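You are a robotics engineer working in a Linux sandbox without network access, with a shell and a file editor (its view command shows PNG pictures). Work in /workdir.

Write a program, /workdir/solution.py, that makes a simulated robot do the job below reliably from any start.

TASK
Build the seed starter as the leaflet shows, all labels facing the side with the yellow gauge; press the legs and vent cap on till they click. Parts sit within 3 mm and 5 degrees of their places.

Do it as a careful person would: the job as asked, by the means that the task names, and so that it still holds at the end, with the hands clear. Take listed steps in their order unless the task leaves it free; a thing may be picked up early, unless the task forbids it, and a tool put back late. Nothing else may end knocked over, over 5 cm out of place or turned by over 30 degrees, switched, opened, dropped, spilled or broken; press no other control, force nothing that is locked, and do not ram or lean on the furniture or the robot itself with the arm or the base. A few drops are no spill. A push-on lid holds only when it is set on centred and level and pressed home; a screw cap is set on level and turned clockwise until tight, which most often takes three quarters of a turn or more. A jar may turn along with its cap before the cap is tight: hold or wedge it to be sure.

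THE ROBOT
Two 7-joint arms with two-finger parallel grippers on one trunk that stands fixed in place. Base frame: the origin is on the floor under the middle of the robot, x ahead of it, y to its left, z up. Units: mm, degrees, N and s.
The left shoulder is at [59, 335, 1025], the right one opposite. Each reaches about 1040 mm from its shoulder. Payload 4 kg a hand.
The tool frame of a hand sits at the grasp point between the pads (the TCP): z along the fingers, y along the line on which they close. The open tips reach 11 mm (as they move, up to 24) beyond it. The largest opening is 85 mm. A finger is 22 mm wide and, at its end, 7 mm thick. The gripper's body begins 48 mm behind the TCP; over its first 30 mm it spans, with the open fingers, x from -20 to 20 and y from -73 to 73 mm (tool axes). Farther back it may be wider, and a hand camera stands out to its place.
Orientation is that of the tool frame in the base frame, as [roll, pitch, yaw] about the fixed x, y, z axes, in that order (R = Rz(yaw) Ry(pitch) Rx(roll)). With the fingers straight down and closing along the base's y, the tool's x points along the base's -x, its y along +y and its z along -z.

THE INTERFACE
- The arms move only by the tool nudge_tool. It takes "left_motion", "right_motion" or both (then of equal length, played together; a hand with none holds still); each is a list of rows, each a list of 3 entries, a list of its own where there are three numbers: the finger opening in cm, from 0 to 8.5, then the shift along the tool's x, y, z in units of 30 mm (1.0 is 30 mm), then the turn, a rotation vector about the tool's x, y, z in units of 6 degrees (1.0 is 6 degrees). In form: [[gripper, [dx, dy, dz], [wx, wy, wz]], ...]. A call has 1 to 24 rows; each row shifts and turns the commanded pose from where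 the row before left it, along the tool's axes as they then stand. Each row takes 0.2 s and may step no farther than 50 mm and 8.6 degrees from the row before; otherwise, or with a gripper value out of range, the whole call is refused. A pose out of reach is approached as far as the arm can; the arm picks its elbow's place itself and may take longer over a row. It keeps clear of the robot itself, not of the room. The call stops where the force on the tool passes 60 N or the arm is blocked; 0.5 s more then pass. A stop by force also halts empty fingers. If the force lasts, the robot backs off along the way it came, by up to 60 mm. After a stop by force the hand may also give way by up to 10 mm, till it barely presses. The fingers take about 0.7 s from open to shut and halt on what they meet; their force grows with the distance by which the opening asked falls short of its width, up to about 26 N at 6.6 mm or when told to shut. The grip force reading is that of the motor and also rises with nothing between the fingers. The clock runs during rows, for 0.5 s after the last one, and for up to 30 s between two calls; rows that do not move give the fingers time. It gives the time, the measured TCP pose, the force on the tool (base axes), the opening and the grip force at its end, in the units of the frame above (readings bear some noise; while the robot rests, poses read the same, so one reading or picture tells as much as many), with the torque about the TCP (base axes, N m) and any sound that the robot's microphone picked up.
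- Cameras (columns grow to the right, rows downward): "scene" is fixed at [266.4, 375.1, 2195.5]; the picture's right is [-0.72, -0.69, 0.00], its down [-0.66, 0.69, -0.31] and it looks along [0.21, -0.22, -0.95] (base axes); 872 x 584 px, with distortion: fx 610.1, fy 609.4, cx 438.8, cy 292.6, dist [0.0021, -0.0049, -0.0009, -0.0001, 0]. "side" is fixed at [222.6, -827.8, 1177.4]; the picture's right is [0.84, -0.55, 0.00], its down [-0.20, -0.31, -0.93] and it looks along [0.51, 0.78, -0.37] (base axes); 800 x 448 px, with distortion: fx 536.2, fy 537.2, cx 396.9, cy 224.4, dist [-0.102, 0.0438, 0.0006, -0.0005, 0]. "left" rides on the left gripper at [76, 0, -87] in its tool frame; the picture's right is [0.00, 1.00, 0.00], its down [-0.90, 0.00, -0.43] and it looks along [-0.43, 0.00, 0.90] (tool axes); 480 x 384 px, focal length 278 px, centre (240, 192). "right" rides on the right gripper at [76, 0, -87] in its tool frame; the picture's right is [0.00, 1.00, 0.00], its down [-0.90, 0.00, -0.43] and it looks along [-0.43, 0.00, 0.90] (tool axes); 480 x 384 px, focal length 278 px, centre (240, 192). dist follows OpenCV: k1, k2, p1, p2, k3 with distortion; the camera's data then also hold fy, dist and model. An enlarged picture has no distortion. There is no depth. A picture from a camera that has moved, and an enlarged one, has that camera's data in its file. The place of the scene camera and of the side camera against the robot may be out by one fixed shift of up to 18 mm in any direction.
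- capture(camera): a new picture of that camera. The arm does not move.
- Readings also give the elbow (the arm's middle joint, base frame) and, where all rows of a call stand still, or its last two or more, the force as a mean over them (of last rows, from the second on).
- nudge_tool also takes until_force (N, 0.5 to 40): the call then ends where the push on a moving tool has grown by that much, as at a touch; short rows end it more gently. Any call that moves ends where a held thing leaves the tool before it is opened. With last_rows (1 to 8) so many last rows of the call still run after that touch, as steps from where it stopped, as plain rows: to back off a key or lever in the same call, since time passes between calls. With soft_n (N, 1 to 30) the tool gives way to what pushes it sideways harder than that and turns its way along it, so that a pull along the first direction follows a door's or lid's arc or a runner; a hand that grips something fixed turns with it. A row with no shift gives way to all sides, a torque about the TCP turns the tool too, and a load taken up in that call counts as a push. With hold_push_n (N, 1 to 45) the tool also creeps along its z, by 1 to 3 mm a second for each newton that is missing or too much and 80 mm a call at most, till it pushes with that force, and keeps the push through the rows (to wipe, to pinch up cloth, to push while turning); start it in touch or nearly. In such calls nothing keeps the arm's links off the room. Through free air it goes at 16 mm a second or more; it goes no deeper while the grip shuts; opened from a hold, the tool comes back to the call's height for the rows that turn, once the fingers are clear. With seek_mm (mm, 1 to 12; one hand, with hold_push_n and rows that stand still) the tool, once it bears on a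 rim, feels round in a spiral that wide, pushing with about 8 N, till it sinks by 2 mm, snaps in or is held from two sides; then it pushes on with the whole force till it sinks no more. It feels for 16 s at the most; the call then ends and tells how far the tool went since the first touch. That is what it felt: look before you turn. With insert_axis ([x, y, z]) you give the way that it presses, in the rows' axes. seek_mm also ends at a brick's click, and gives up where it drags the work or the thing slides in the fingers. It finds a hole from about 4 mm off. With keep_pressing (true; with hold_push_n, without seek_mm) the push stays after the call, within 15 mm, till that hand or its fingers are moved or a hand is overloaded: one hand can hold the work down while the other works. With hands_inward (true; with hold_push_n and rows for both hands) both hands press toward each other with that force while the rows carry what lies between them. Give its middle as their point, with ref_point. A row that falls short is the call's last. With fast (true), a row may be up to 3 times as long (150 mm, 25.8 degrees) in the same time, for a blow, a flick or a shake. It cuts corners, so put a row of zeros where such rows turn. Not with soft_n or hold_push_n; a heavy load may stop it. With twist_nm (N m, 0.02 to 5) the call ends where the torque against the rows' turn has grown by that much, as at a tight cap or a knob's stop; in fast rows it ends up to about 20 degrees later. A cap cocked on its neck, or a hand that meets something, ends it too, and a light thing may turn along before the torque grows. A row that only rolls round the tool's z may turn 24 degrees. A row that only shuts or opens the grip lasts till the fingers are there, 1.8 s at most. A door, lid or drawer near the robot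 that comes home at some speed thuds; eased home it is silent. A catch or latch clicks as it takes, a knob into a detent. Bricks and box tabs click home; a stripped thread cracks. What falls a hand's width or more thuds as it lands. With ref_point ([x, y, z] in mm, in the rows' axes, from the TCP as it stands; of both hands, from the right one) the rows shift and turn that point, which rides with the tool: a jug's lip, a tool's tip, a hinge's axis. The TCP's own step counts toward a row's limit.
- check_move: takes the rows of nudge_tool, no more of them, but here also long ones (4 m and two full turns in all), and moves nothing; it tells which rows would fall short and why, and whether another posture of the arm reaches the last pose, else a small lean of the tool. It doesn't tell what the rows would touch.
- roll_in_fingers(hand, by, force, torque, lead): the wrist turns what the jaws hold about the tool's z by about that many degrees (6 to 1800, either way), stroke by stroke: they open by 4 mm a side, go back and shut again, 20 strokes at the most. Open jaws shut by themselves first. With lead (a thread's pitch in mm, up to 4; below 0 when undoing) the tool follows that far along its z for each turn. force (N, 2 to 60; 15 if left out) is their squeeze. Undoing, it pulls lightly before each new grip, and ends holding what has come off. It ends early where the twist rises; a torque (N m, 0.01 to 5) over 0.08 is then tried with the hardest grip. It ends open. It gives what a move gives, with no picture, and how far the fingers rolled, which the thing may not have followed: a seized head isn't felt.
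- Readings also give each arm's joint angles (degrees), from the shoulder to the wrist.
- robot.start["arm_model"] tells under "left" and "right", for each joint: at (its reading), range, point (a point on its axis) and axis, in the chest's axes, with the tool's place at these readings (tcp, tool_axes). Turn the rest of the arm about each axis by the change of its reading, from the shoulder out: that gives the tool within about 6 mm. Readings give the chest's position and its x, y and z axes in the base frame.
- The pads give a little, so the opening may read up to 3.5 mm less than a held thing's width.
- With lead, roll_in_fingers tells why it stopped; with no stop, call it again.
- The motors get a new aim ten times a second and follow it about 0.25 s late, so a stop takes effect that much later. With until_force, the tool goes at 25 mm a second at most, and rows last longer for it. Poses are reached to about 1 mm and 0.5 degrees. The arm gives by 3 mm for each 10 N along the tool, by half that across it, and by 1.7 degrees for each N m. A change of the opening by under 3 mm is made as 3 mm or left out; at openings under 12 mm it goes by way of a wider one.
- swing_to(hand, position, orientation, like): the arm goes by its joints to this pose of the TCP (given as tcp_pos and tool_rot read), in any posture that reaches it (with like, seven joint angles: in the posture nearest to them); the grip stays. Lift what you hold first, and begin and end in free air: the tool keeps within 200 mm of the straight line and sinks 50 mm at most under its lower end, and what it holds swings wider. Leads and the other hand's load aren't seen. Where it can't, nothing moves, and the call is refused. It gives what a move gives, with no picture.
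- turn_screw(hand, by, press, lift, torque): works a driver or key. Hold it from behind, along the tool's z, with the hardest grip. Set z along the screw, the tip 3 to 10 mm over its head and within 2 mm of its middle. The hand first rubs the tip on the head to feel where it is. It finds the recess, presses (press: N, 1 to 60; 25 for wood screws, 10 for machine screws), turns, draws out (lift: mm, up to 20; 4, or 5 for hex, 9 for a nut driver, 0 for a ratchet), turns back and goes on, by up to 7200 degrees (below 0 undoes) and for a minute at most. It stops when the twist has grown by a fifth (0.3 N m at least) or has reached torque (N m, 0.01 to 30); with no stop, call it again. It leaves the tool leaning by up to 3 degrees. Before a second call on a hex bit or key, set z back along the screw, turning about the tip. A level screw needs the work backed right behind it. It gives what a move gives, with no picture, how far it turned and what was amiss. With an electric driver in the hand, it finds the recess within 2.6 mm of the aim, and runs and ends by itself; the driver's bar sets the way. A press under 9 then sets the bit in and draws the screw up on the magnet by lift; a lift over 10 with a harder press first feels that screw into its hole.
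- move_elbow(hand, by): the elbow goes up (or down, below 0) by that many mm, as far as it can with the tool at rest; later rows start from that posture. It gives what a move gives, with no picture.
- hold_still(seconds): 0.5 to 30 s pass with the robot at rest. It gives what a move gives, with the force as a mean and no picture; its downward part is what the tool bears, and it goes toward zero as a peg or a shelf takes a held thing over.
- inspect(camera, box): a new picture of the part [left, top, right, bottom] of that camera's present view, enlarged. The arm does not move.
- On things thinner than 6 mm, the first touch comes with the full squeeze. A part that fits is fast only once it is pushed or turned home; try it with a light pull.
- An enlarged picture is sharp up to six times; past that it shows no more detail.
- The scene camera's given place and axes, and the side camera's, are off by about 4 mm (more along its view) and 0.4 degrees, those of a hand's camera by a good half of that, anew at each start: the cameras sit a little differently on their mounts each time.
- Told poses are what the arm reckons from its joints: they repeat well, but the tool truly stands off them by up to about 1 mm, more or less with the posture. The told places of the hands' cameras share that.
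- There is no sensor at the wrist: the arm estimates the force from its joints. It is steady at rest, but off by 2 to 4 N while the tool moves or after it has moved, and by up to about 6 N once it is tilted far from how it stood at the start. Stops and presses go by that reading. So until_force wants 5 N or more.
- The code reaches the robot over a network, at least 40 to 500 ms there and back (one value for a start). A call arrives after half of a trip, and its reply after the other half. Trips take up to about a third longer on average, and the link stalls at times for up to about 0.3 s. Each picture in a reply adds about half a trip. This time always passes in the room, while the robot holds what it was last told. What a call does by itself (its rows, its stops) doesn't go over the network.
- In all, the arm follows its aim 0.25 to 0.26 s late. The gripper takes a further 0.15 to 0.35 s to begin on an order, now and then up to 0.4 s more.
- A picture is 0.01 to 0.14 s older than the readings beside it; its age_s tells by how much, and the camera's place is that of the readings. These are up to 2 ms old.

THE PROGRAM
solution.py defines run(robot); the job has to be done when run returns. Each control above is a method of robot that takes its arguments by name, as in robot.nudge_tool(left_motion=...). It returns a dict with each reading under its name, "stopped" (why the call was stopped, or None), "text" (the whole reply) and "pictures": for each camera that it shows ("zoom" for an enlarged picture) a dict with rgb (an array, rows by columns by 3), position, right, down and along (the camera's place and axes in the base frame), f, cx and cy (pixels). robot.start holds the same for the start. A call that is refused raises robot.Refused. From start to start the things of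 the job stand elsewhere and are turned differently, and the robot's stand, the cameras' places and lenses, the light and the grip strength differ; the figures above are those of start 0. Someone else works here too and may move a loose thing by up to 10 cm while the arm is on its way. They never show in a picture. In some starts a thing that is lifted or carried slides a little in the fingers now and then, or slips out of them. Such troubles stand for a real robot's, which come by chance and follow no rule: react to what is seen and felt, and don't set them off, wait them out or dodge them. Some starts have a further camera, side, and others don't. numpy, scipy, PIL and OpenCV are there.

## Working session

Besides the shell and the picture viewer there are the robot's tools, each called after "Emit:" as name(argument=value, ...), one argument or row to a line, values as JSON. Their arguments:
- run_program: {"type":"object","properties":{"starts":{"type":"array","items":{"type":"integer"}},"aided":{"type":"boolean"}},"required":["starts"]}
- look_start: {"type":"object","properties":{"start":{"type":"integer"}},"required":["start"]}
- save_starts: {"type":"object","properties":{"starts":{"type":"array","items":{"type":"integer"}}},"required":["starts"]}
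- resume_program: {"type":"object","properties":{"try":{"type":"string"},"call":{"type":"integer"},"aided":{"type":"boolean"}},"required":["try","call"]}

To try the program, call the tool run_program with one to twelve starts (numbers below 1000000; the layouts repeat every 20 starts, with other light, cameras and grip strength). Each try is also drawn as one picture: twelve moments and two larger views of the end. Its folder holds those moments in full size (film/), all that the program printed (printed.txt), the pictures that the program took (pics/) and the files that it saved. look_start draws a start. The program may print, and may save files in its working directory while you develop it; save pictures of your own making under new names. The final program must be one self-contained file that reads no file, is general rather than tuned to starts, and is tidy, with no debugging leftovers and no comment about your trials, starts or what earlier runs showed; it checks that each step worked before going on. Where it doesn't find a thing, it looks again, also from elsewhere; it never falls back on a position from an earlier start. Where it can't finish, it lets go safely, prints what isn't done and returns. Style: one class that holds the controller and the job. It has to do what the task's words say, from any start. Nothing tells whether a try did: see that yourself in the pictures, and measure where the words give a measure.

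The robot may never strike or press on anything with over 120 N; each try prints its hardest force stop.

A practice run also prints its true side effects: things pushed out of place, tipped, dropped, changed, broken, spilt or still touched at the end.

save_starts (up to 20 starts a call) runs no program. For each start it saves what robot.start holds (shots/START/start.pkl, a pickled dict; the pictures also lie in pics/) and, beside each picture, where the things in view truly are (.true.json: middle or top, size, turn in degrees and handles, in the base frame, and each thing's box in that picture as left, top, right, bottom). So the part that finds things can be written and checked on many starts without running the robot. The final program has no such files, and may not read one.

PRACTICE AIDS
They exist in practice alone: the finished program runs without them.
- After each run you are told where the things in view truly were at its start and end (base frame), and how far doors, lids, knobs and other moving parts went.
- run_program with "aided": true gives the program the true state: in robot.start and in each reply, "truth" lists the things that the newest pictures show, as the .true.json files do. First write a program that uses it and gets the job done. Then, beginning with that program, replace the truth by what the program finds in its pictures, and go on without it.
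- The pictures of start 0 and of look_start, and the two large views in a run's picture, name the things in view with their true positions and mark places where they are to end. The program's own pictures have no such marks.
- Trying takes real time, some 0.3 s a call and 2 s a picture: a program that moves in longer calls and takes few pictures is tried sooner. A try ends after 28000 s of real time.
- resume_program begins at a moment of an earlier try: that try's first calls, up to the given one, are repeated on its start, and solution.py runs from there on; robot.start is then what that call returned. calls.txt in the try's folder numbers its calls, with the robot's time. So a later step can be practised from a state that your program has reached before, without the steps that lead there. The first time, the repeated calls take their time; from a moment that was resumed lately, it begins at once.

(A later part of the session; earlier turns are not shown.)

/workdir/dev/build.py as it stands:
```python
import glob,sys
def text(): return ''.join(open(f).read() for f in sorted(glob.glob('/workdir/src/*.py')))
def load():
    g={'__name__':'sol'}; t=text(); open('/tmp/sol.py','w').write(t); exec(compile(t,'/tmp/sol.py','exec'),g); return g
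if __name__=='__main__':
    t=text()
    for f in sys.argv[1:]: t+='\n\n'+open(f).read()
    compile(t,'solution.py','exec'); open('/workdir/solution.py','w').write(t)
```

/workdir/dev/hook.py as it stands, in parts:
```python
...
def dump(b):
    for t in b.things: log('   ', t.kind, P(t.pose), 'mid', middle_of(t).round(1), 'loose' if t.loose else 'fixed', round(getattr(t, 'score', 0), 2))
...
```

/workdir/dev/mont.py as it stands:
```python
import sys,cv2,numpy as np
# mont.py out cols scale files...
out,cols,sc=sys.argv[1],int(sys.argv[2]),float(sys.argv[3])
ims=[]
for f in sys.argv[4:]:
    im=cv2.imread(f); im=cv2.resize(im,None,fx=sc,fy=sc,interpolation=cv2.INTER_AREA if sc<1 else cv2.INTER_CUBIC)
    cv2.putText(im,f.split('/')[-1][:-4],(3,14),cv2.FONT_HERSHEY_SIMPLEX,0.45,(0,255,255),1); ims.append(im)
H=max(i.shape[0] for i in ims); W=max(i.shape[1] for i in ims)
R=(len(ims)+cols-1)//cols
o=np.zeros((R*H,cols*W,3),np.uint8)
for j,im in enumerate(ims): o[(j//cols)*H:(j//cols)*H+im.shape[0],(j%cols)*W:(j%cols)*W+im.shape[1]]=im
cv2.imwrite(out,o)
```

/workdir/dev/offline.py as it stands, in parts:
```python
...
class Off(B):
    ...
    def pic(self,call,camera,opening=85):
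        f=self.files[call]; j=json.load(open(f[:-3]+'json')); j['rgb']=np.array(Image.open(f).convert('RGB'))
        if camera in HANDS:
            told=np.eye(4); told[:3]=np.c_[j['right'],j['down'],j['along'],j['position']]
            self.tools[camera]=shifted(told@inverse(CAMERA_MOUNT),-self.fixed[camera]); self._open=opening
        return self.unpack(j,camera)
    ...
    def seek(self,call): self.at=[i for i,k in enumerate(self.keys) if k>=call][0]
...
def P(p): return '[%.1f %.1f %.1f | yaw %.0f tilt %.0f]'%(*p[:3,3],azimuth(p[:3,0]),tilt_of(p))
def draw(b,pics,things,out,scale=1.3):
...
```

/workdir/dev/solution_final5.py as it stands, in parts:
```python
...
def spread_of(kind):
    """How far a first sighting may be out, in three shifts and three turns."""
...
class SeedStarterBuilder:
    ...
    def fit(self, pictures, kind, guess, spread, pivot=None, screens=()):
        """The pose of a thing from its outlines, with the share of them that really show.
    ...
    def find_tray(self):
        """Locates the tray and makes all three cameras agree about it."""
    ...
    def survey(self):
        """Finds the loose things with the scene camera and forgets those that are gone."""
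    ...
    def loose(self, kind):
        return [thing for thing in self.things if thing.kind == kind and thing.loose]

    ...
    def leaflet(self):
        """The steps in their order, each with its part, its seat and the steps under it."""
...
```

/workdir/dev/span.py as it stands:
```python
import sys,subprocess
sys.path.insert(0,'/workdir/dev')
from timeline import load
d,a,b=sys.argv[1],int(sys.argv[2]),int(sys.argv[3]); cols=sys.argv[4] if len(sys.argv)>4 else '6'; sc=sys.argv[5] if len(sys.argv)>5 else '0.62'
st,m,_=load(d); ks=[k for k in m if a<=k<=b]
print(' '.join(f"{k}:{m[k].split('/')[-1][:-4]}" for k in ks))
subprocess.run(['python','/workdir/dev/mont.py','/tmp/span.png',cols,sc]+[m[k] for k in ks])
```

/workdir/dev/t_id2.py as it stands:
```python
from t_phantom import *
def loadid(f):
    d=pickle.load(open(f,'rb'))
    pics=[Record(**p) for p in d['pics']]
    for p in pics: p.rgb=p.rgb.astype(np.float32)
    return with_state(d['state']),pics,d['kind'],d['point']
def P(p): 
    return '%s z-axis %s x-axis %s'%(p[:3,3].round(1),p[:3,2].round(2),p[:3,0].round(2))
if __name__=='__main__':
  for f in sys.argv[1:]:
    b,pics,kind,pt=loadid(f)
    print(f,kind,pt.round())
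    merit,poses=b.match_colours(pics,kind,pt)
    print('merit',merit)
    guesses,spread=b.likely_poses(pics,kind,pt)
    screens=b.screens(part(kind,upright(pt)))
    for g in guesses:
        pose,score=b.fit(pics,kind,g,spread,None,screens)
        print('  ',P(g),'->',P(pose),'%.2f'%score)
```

View /tmp/span.png

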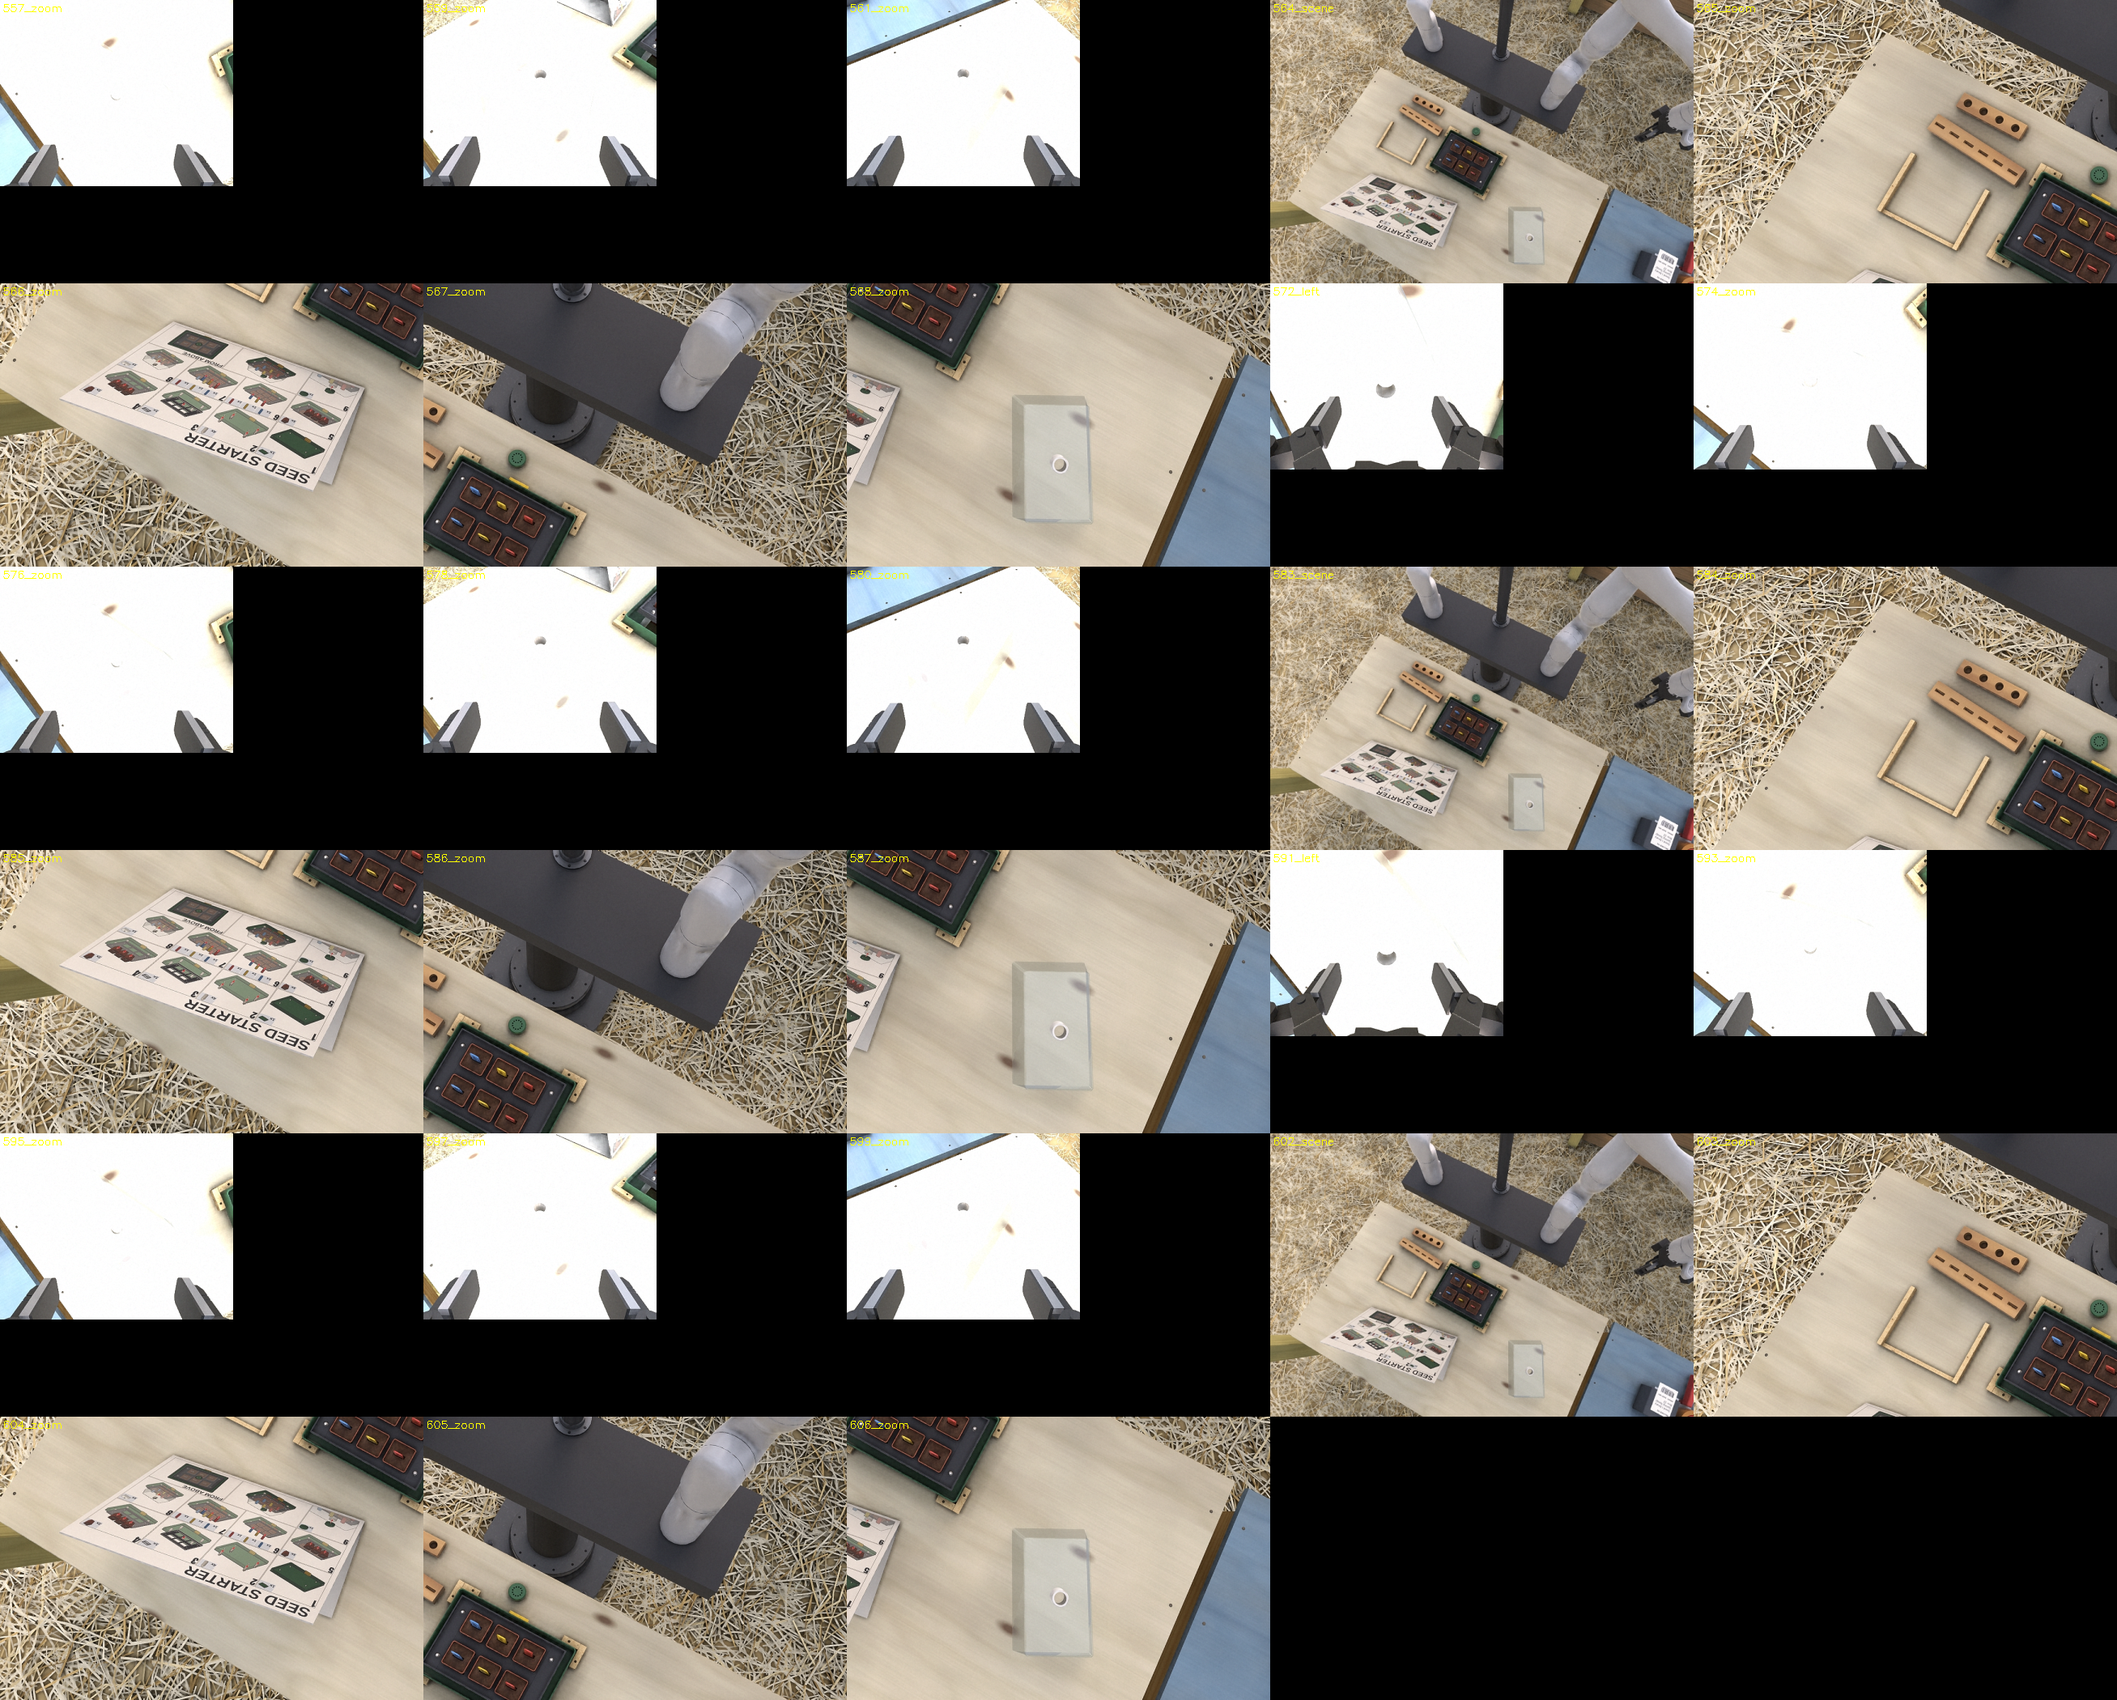

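```bash
cd /workdir && cat dev/timeline.py dev/offline.py; cat dev/t_dome2.py | head -60; cat dev/hook.py | head -120
```

```text
import sys,glob
def load(d):
    calls=[l.split() for l in open(d+'/calls.txt')]
    s=''.join({'nudge_tool':'.','swing_to':'S','capture':'C','inspect':'i'}.get(c[3],'?') for c in calls)
    fs=sorted(glob.glob(d+'/pics/*.png'),key=lambda f:int(f.split('/')[-1].split('_')[0]))
    fs=[f for f in fs if '/000_' not in f]
    idx=[i+1 for i,c in enumerate(s) if c in 'Ci']
    return s,dict(zip(idx,fs)),calls
if __name__=='__main__':
    for d in sys.argv[1:]:
        s,m,_=load(d); print('==',d,len(s))
        for i in range(0,len(s),100): print(i+1,s[i:i+100])
"""Rebuilds the builder's state of a finished unaided run from its recorded pictures."""
import sys,json,pickle,numpy as np,cv2
sys.path.insert(0,'/workdir/dev')
import build
from timeline import load
from PIL import Image
g=build.load(); B=g['SeedStarterBuilder']; R=g['Record']
globals().update({k:v for k,v in g.items() if not k.startswith('__')})
class Off(B):
    def __init__(self,run,start=None):
        self.run=run; self.pattern,self.files,_=load(run); self.keys=sorted(self.files); self.at=0
        st=pickle.load(open(f'/workdir/shots/{start}/start.pkl','rb')) if start is not None else pickle.load(open('/workdir/shots/0/start.pkl','rb'))
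        B.__init__(self,R(start=st,Refused=KeyError)); self.fixed=dict(self.offset) if start is not None else {h:np.zeros(3) for h in HANDS}
        self.cam='left'; self.tools={}
    def pic(self,call,camera,opening=85):
        f=self.files[call]; j=json.load(open(f[:-3]+'json')); j['rgb']=np.array(Image.open(f).convert('RGB'))
        if camera in HANDS:
            told=np.eye(4); told[:3]=np.c_[j['right'],j['down'],j['along'],j['position']]
            self.tools[camera]=shifted(told@inverse(CAMERA_MOUNT),-self.fixed[camera]); self._open=opening
        return self.unpack(j,camera)
    def tool(self,hand): return getattr(self,'tools',{}).get(hand,B.tool(self,hand))
    def opening(self,hand): return getattr(self,'_open',85)
    def seek(self,call): self.at=[i for i,k in enumerate(self.keys) if k>=call][0]
    def nxt(self,camera):
        self.at+=1; return self.pic(self.keys[self.at-1],camera)
    def capture(self,camera): return self.nxt(camera)
    def enlarge(self,camera,low,high): return self.nxt(camera)
    def look_from(self,hand,tool,points): return self.nxt(hand)
    def park(self,hand): pass
    def seat_upto(self,n):
        for s in self.steps[:n]:
            s.thing=part(s.kind,s.seat,loose=False); self.things.append(s.thing)
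def P(p): return '[%.1f %.1f %.1f | yaw %.0f tilt %.0f]'%(*p[:3,3],azimuth(p[:3,0]),tilt_of(p))
def draw(b,pics,things,out,scale=1.3):
    ims=[]
    for p in pics:
        im=cv2.resize(np.clip(p.rgb,0,255).astype(np.uint8),None,fx=scale,fy=scale)
        for kind,pose in things:
            pts=b.outline(p,kind,pose)[0]
            for q in (b.project(p,carried(pose,pts))[0]+.5)*scale: cv2.circle(im,(int(q[0]),int(q[1])),1,(0,255,255),-1)
        ims.append(im)
    Image.fromarray(np.hstack(ims)).save(out)
from t_id2 import *
for f in ['039_start5/id576','039_start9/id653','039_start0/id629','039_start18/id693']:
    b,pics,kind,pt=loadid('../runs/%s.pkl'%f)
    guesses,spread=b.likely_poses(pics,kind,pt)
    screens=b.screens(part(kind,upright(pt)))
    t0=time.time()
    res=sorted((b.fit(pics,kind,g,spread,None,screens) for g in guesses),key=lambda r:-r[1])
    print(f,'t %.1f'%(time.time()-t0),[(G['tilt_of'](p).round(),round(s,2)) for p,s in res[:5]],P(res[0][0]))
    rng=np.random.default_rng(1)
    best=res[0]
    for k in range(3):
        top=best[0]@pose_at((0,0,CHIMNEY_TOP))
        res=[b.fit(pics,kind,top@pose_at(turn=rng.normal(size=3)*10)@pose_at((0,0,-CHIMNEY_TOP)),spread,None,screens) for _ in range(12)]
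        best=max(res+[best],key=lambda r:r[1])
        print('   round',k,round(best[1],2),P(best[0]),G['tilt_of'](best[0]).round())
# ---- development hook: logging and overlays
import pickle, time as _time
np.set_printoptions(suppress=True, precision=2, linewidth=200)
_LOG = open('log.txt', 'w'); _B = SeedStarterBuilder; _N = Record(calls=0, pics=0, fits=0, depth=0, truth=None, quiet=False)
def log(*a): print('  ' * _N.depth + ' '.join(str(x) for x in a), file=_LOG, flush=True)
def P(T): return '[%.1f %.1f %.1f | yaw %.1f tilt %.1f]' % (*T[:3, 3], azimuth(T[:3, 2]) if 45 < tilt_of(T) < 135 else azimuth(T[:3, 0]), tilt_of(T))
def _s(v):
    if isinstance(v, np.ndarray) and v.shape == (4, 4): return P(v)
    if isinstance(v, Record):
        if hasattr(v, 'grasp'): return 'plan(%s cost %.1f lean %s w %s play %s drop %s%s)' % (v.hand, v.cost, v.grasp.lean, v.grasp.width, v.play, v.drop, ' ' + v.move)
        if hasattr(v, 'kind') and hasattr(v, 'seat'): return v.kind + P(v.seat)
        if hasattr(v, 'kind') and hasattr(v, 'pose'): return v.kind + P(v.pose)
        return 'rec'
    if isinstance(v, (list, tuple)): return '(%s)' % ','.join(_s(x) for x in v) if len(v) < 4 else '<%d>' % len(v)
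    if isinstance(v, float): return '%.2f' % v
    return str(v)[:60]
def _wrap(name):
    f = getattr(_B, name, None)
    if not f: return
    def g(self, *a, **k):
        log('>', name, *[_s(x) for x in a], '@%d t=%.0f' % (_N.calls, self.readings['time_s'])); _N.depth += 1
        try: r = f(self, *a, **k)
        finally: _N.depth -= 1
        if r is not None: log('<', name, _s(r))
        return r
    setattr(_B, name, g)
for _n in "find_tray survey read_rack install review drag pick hand_over lower_load press check_seat feel_down check_load recover set_down examine identify tap unload look_round tick_off".split(): _wrap(_n)
class _Count:
    def __init__(s, r): s._r = r; s.start = r.start; s.Refused = r.Refused
    def __getattr__(s, n):
        f = getattr(s._r, n)
        def g(**k):
            _N.calls += 1
            try: r = f(**k)
            except s._r.Refused as e: log('REFUSED', n, e); raise
            if r.get('stopped') and 'as much as was asked' not in r['stopped']: log('STOP', r['stopped'][:150])
            if r.get('heard'): log('HEARD', r['heard'], '@%d' % _N.calls)
            if r.get('truth') and n in ('capture', 'inspect'): _N.truth = r['truth']
            for l in r['text'].split('\n'):
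                if 'reach' in l or 'slid' in l or 'slip' in l: log('NOTE', l[:200])
            return r
        return g
_fit = _B.fit
def _fit2(self, pictures, kind, guess, spread, pivot=None, screens=()):
    pose, score = _fit(self, pictures, kind, guess, spread, pivot, screens)
    pic = pictures[0]
    if pic.camera != 'scene' and not _N.quiet:
        _N.fits += 1; im = np.ascontiguousarray(pic.rgb[:, :, ::-1].clip(0, 255).astype(np.uint8))
        for T, c in ((guess, (255, 0, 255)), (pose, (0, 255, 255))):
            for u in self.project(pic, carried(T, self.outline(pic, kind, T, screens)[0]))[0]: cv2.circle(im, (int(u[0] * 16), int(u[1] * 16)), 12, c, -1, cv2.LINE_AA, 4)
        name = 'f%03d' % _N.fits; cv2.putText(im, '%s %.2f' % (kind, score), (150, 14), 0, .45, (0, 255, 255)); cv2.imwrite(name + '.jpg', im)
        pickle.dump(dict(pic={**vars(pic), 'rgb': pic.rgb.clip(0, 255).round().astype(np.uint8)}, kind=kind, guess=guess, spread=spread, pivot=pivot, screens=list(screens), pose=pose), open(name + '.pkl', 'wb'))
        pv = upright(carried(guess, (0, 0, SHAPES[kind].height / 2))) if pivot is None else pivot
        d = inverse(pv) @ pose @ inverse(guess) @ pv
        log(name, kind, '%.2f' % score, P(pose), 'd', d[:3, 3].round(1), turn_of(d).round(1))
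    return pose, score
_B.fit = _fit2
_init = _B.__init__
def _init2(self, robot): _init(self, _Count(robot))
_B.__init__ = _init2
def dump(b):
    for t in b.things: log('   ', t.kind, P(t.pose), 'mid', middle_of(t).round(1), 'loose' if t.loose else 'fixed', round(getattr(t, 'score', 0), 2))
_req = _B.require
def _req2(ok, what):
    if not ok: log('FAIL', what)
    _req(ok, what)
_B.require = staticmethod(_req2)
_inst = _B.install
def _inst2(self, *a):
    pickle.dump({k: v for k, v in vars(self).items() if k not in ('robot', 'readings', 'lens')}, open('state%d.pkl' % _N.calls, 'wb'))
    try: _inst(self, *a)
    except RuntimeError as e: log('GAVE UP', a[0].kind, e); raise
_B.install = _inst2
_fd = _B.feel_down
def _fd2(self, hand, goal, *a, **k):
    m0 = self.tool(hand); r = _fd(self, hand, goal, *a, **k); m = self.tool(hand)
    log('  miss before', (m0 - goal)[:2, 3], 'after', (m - goal)[:2, 3], 'rot', turn_of(m @ inverse(goal)), 'F', self.force(hand), 'w', self.opening(hand))
    return r
_B.feel_down = _fd2
_pr = _B.press
def _pr2(self, hand, *a):
    m0 = self.tool(hand); r = _pr(self, hand, *a); m = self.tool(hand)
    log('  pressed', (m - m0)[:3, 3], 'rot', turn_of(m @ inverse(m0)), 'F', self.force(hand), 'w', self.opening(hand)); return r
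_B.press = _pr2
_th = _B.take_hold
def _th2(self, hand, *a):
    try: _th(self, hand, *a)
    finally: log('  held w', self.opening(hand), 'F', self.force(hand))
_B.take_hold = _th2
_sv = _B.survey
def _sv2(self, *a):
    r = _sv(self, *a); dump(self); return r
_B.survey = _sv2
_id = _B.identify
def _id2(self, pictures, kind, point):
    pickle.dump(dict(state={k: v for k, v in vars(self).items() if k not in ('robot', 'readings', 'lens')}, kind=kind, point=point,
                     pics=[{**vars(p), 'rgb': p.rgb.clip(0, 255).round().astype(np.uint8)} for p in pictures]), open('id%d.pkl' % _N.calls, 'wb'))
    _N.quiet = True
    try: r = _id(self, pictures, kind, point)
    finally: _N.quiet = False
    ims = []
    for pic in pictures:
        im = np.ascontiguousarray(pic.rgb[:, :, ::-1].clip(0, 255).astype(np.uint8)); ims.append(im)
        if r:
            for u in self.project(pic, carried(r.pose, self.outline(pic, kind, r.pose)[0]))[0]: cv2.circle(im, (int(u[0] * 16), int(u[1] * 16)), 12, (255, 255, 0), -1, cv2.LINE_AA, 4)
    cv2.imwrite('id%d.jpg' % _N.calls, np.hstack(ims)); log('IDENT', kind, '@%d' % _N.calls, r and (P(r.pose), round(r.score, 2)))
    return r
_B.identify = _id2
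_cal = _B.calibrate
def _cal2(self):
    _cal(self); log('CAL table %.2f' % self.table, P(self.tray.pose), [(h, self.camera_error[h][:3, 3].round(1), turn_of(self.camera_error[h]).round(2)) for h in HANDS])
_B.calibrate = _cal2
import traceback
_run = run
def run(robot):
    try: _run(robot)
    except Exception: log(traceback.format_exc()); print(traceback.format_exc()[-300:])
    log('calls', _N.calls)
_gl = _B.glide
def _gl2(self, hand, *st, **k):
```

```bash
cd /workdir && cat > /tmp/sat.py <<'E'
import glob,cv2,numpy as np,os,json,sys
from multiprocessing import Pool
def one(d):
    out={}
    fs=sorted(glob.glob(d+'/pics/*.png'))[:40]
    for f in fs:
        n=os.path.basename(f)[4:-4]
        if n in('left','right','scene'):
            im=cv2.imread(f); 
            if im is None: continue
            out.setdefault(n,[]).append(((im.min(2)>=250).mean(),(im.max(2)>=252).mean()))
    return d,{k:np.round(np.max(v,0),2).tolist() for k,v in out.items()}
ds=sorted(glob.glob('runs/0[3-5]*_start*'))
seen={}
for d in ds: seen[d.split('start')[1]]=d
with Pool(8) as p: res=p.map(one,list(seen.values()))
res.sort(key=lambda r:-max([v[0] for v in r[1].values()] or [0]))
print(len(res))
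for r in res[:30]: print(r)
E
python /tmp/sat.py; python dev/mont.py /tmp/m.png 3 1.4 runs/055_start142/pics/572_left.png runs/055_start142/pics/591_left.png runs/055_start142/pics/578_zoom.png; nproc
```

```text
104
('runs/055_start142', {'left': [0.39, 0.51], 'right': [0.0, 0.01], 'scene': [0.0, 0.0]})
('runs/031_start999997', {'left': [0.0, 0.02], 'right': [0.0, 0.03], 'scene': [0.01, 0.03]})
('runs/042_start89', {'left': [0.01, 0.01], 'right': [0.0, 0.01], 'scene': [0.0, 0.0]})
('runs/051_start111', {'left': [0.0, 0.04], 'right': [0.01, 0.04], 'scene': [0.0, 0.0]})
('runs/052_start126', {'left': [0.0, 0.03], 'right': [0.01, 0.09], 'scene': [0.0, 0.0]})
('runs/052_start129', {'left': [0.0, 0.0], 'right': [0.01, 0.01], 'scene': [0.0, 0.0]})
('runs/030_start60', {'left': [0.0, 0.04], 'right': [0.0, 0.06], 'scene': [0.0, 0.0]})
('runs/030_start61', {'left': [0.0, 0.0], 'right': [0.0, 0.0], 'scene': [0.0, 0.0]})
('runs/030_start62', {'left': [0.0, 0.0], 'right': [0.0, 0.01], 'scene': [0.0, 0.0]})
('runs/030_start63', {'left': [0.0, 0.0], 'right': [0.0, 0.0], 'scene': [0.0, 0.0]})
('runs/030_start66', {'left': [0.0, 0.0], 'right': [0.0, 0.0], 'scene': [0.0, 0.0]})
('runs/030_start69', {'left': [0.0, 0.0], 'right': [0.0, 0.0], 'scene': [0.0, 0.01]})
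('runs/030_start70', {'left': [0.0, 0.0], 'right': [0.0, 0.0], 'scene': [0.0, 0.0]})
('runs/030_start72', {'left': [0.0, 0.0], 'right': [0.0, 0.0], 'scene': [0.0, 0.0]})
('runs/030_start73', {'left': [0.0, 0.0], 'right': [0.0, 0.0], 'scene': [0.0, 0.0]})
('runs/030_start75', {'left': [0.0, 0.04], 'right': [0.0, 0.02], 'scene': [0.0, 0.0]})
('runs/030_start76', {'left': [0.0, 0.0], 'right': [0.0, 0.0], 'scene': [0.0, 0.0]})
('runs/030_start77', {'left': [0.0, 0.0], 'right': [0.0, 0.0], 'scene': [0.0, 0.0]})
('runs/031_start123403', {'left': [0.0, 0.0], 'right': [0.0, 0.0], 'scene': [0.0, 0.0]})
('runs/031_start500010', {'left': [0.0, 0.0], 'right': [0.0, 0.0], 'scene': [0.0, 0.0]})
('runs/031_start64', {'left': [0.0, 0.0], 'right': [0.0, 0.0], 'scene': [0.0, 0.0]})
('runs/031_start65', {'left': [0.0, 0.0], 'right': [0.0, 0.0], 'scene': [0.0, 0.0]})
('runs/031_start67', {'left': [0.0, 0.02], 'right': [0.0, 0.0], 'scene': [0.0, 0.0]})
('runs/031_start68', {'left': [0.0, 0.0], 'right': [0.0, 0.0], 'scene': [0.0, 0.0]})
('runs/031_start71', {'left': [0.0, 0.0], 'right': [0.0, 0.0], 'scene': [0.0, 0.0]})
('runs/035_start74', {})
('runs/031_start777716', {'left': [0.0, 0.0], 'right': [0.0, 0.0], 'scene': [0.0, 0.0]})
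('runs/031_start78', {'left': [0.0, 0.0], 'right': [0.0, 0.0], 'scene': [0.0, 0.0]})
('runs/031_start79', {'left': [0.0, 0.0], 'right': [0.0, 0.0], 'scene': [0.0, 0.0]})
('runs/054_start40', {'left': [0.0, 0.0], 'right': [0.0, 0.0], 'scene': [0.0, 0.0]})
2
```

View /tmp/m.png

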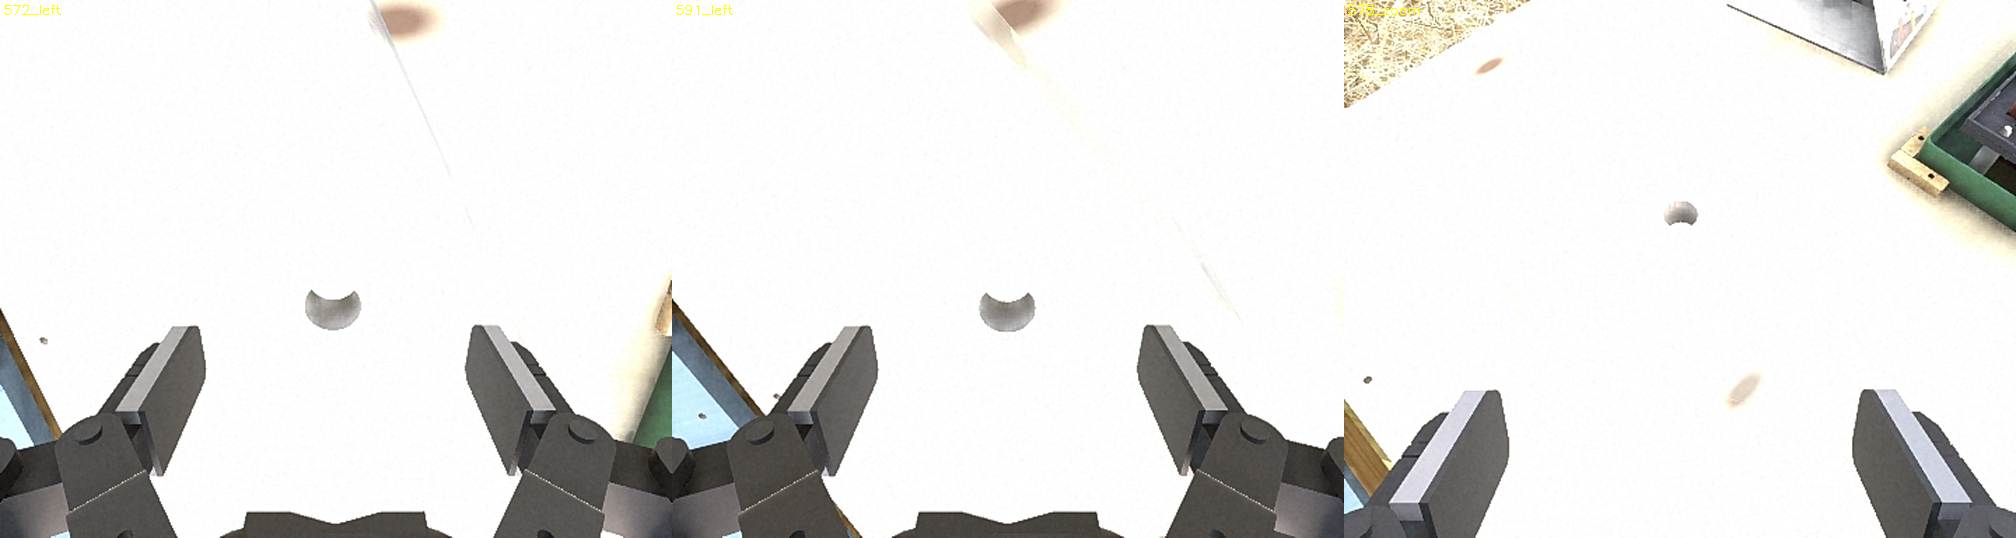

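```bash
cd /workdir && python dev/span.py runs/055_start142 1 150 9 0.45 | cut -c1-600; ls -d runs/0[45]*_start*/ | while read d; do n=$(ls $d | grep -c '^f.*pkl'); [ $n -gt 0 ] && echo -n "$d:$n "; done; df -h /workdir | tail -1; cat dev/build.py
```

```text
5:007_scene 9:012_left 11:015_left 13:017_left 16:021_left 18:024_left 24:032_right 26:035_right 28:037_right 31:041_right 33:044_right 36:048_zoom 37:049_scene 38:050_zoom 39:051_zoom 40:052_zoom 41:053_zoom 44:057_zoom 50:065_zoom 59:076_zoom 71:091_zoom 72:092_zoom 83:105_zoom 90:113_zoom 100:125_zoom 102:127_zoom 105:131_zoom 107:133_zoom 117:145_zoom 128:158_zoom 129:159_zoom 140:171_zoom 143:174_zoom
runs/040_start11/:207 runs/040_start13/:285 runs/040_start14/:267 runs/040_start16/:180 runs/040_start17/:170 runs/040_start4/:188 runs/040_start5/:200 runs/040_start8/:235 runs/041_start13/:127 runs/043_start11/:182 runs/043_start13/:271 runs/043_start16/:229 runs/043_start19/:249 runs/043_start2/:186 runs/043_start3/:562 runs/043_start6/:200 runs/043_start8/:230 runs/046_start0/:274 runs/046_start1/:169 runs/046_start10/:341 runs/046_start12/:237 runs/046_start14/:359 runs/046_start15/:339 runs/046_start16/:259 runs/046_start17/:201 runs/046_start19/:281 runs/046_start4/:175 runs/046_start5/:249 runs/046_start8/:187 runs/047_start19/:51 runs/048_start12/:46 runs/049_start19/:5 runs/050_start12/:2 runs/053_start116/:166 runs/054_start11/:223 runs/054_start116/:231 runs/054_start15/:303 runs/054_start18/:241 runs/054_start40/:211 /dev/vda        252G   24G   58G  30% /
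import glob,sys
def text(): return ''.join(open(f).read() for f in sorted(glob.glob('/workdir/src/*.py')))
def load():
    g={'__name__':'sol'}; t=text(); open('/tmp/sol.py','w').write(t); exec(compile(t,'/tmp/sol.py','exec'),g); return g
if __name__=='__main__':
    t=text()
    for f in sys.argv[1:]: t+='\n\n'+open(f).read()
    compile(t,'solution.py','exec'); open('/workdir/solution.py','w').write(t)
```

View /tmp/span.png

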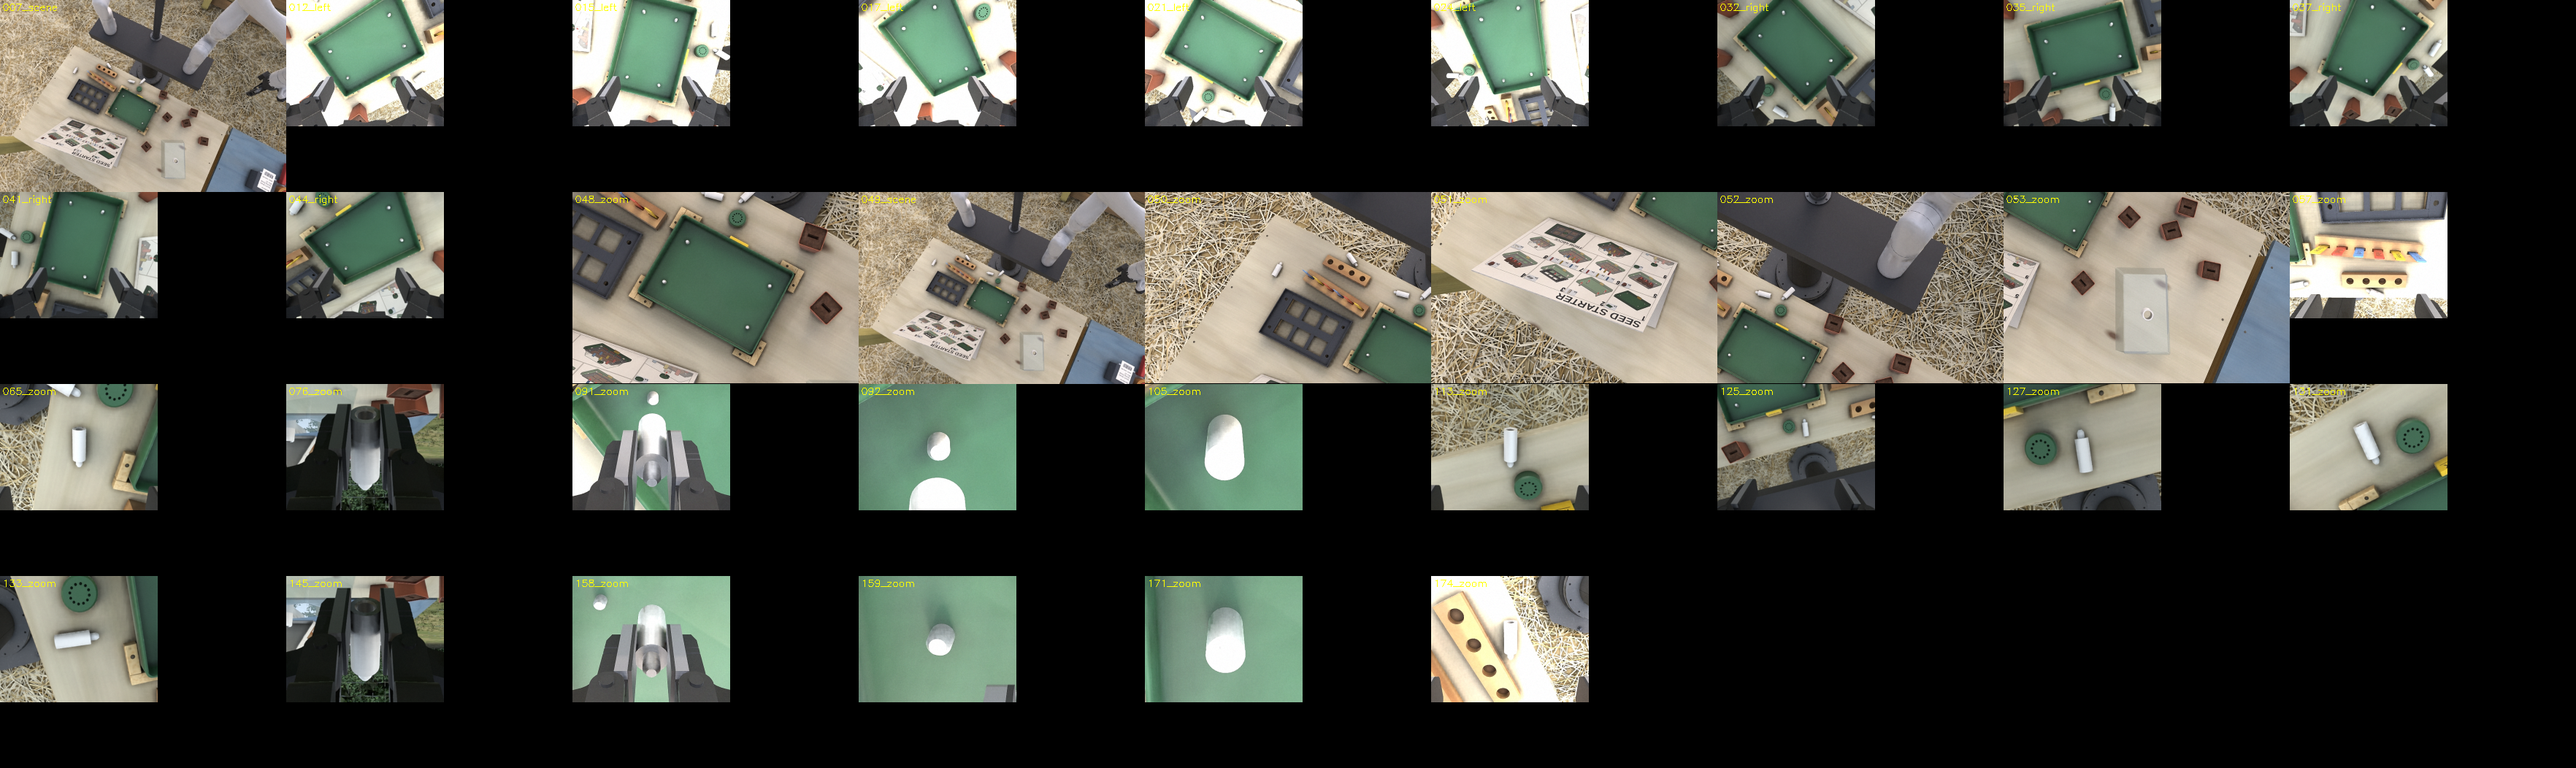

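```bash
cd /workdir && cat > dev/t_burn.py <<'E'
from offline import *
b=Off('/workdir/runs/055_start142')
b.seek(5); b.find_tray(); b.steps=b.leaflet(); b.survey()
dome=b.loose('dome')[0]; print('scene',P(dome.pose),dome.score, b.table)
calls=[k for k,f in b.files.items() if f.endswith('_left.png') and k>480]
pics=[b.pic(k,'left') for k in calls]
pickle.dump(([vars(p) for p in pics],dome.pose),open('/tmp/burn.pkl','wb'))
for k,p in zip(calls,pics):
    pose,score=b.fit([p],'dome',dome.pose,spread_of('dome')); print(k,P(pose),round(score,2))
draw(b,pics[:3],[('dome',dome.pose)],'/tmp/m.png')
E
cd dev && python t_burn.py; cd ..; grep -h -A3 '> review dome' runs/04[036]_start*/log.txt runs/054*/log.txt | grep -E '^ *f[0-9]+ dome' | cut -c1-150 | head -50
```

```text
scene [669.7 498.7 739.9 | yaw 118 tilt 0] 0.7683215130023641 740.2951249349433
481 [667.2 499.7 739.6 | yaw 117 tilt 0] 0.11
501 [667.4 499.2 740.4 | yaw 117 tilt 0] 0.15
520 [667.1 499.5 739.6 | yaw 115 tilt 0] 0.12
539 [667.5 499.3 740.3 | yaw 117 tilt 0] 0.14
558 [667.1 499.9 739.7 | yaw 117 tilt 0] 0.12
578 [667.0 499.8 739.6 | yaw 117 tilt 0] 0.11
598 [666.9 499.8 739.6 | yaw 117 tilt 0] 0.12
620 [666.9 500.3 739.6 | yaw 117 tilt 0] 0.12
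639 [666.8 499.7 739.6 | yaw 117 tilt 0] 0.11
658 [667.1 499.8 739.6 | yaw 117 tilt 0] 0.11
677 [666.8 499.8 739.6 | yaw 117 tilt 0] 0.11
695 [667.1 500.3 739.7 | yaw 116 tilt 0] 0.12
    f197 dome 0.80 [711.7 366.7 741.7 | yaw 10.7 tilt 0.4] d [-1.3  1.6  2. ] [0.3 0.  0.3]
    f221 dome 0.73 [803.5 419.9 740.4 | yaw 0.3 tilt 0.2] d [-0.8  2.4  1.2] [0.6 0.1 0.3]
    f269 dome 0.81 [861.6 374.8 739.3 | yaw 6.4 tilt 0.3] d [-0.9  1.4  1.1] [ 0.4  0.2 -0.1]
    f278 dome 0.84 [714.0 71.2 789.8 | yaw 0.3 tilt 0.7] d [ 0.1  0.5 -1.7] [0.4 0.1 0.4]
    f215 dome 0.77 [767.1 356.1 740.1 | yaw 2.8 tilt 0.3] d [-0.6 -2.   3.3] [0.6 0.5 0.4]
    f197 dome 0.86 [911.0 410.4 741.6 | yaw 105.9 tilt 0.9] d [0.6 0.7 0.3] [0.5 0.1 0.2]
    f203 dome 0.80 [714.8 21.9 788.4 | yaw -0.2 tilt 0.8] d [-0.9  0.3 -1.9] [ 0.2 -0.2 -0.4]
```

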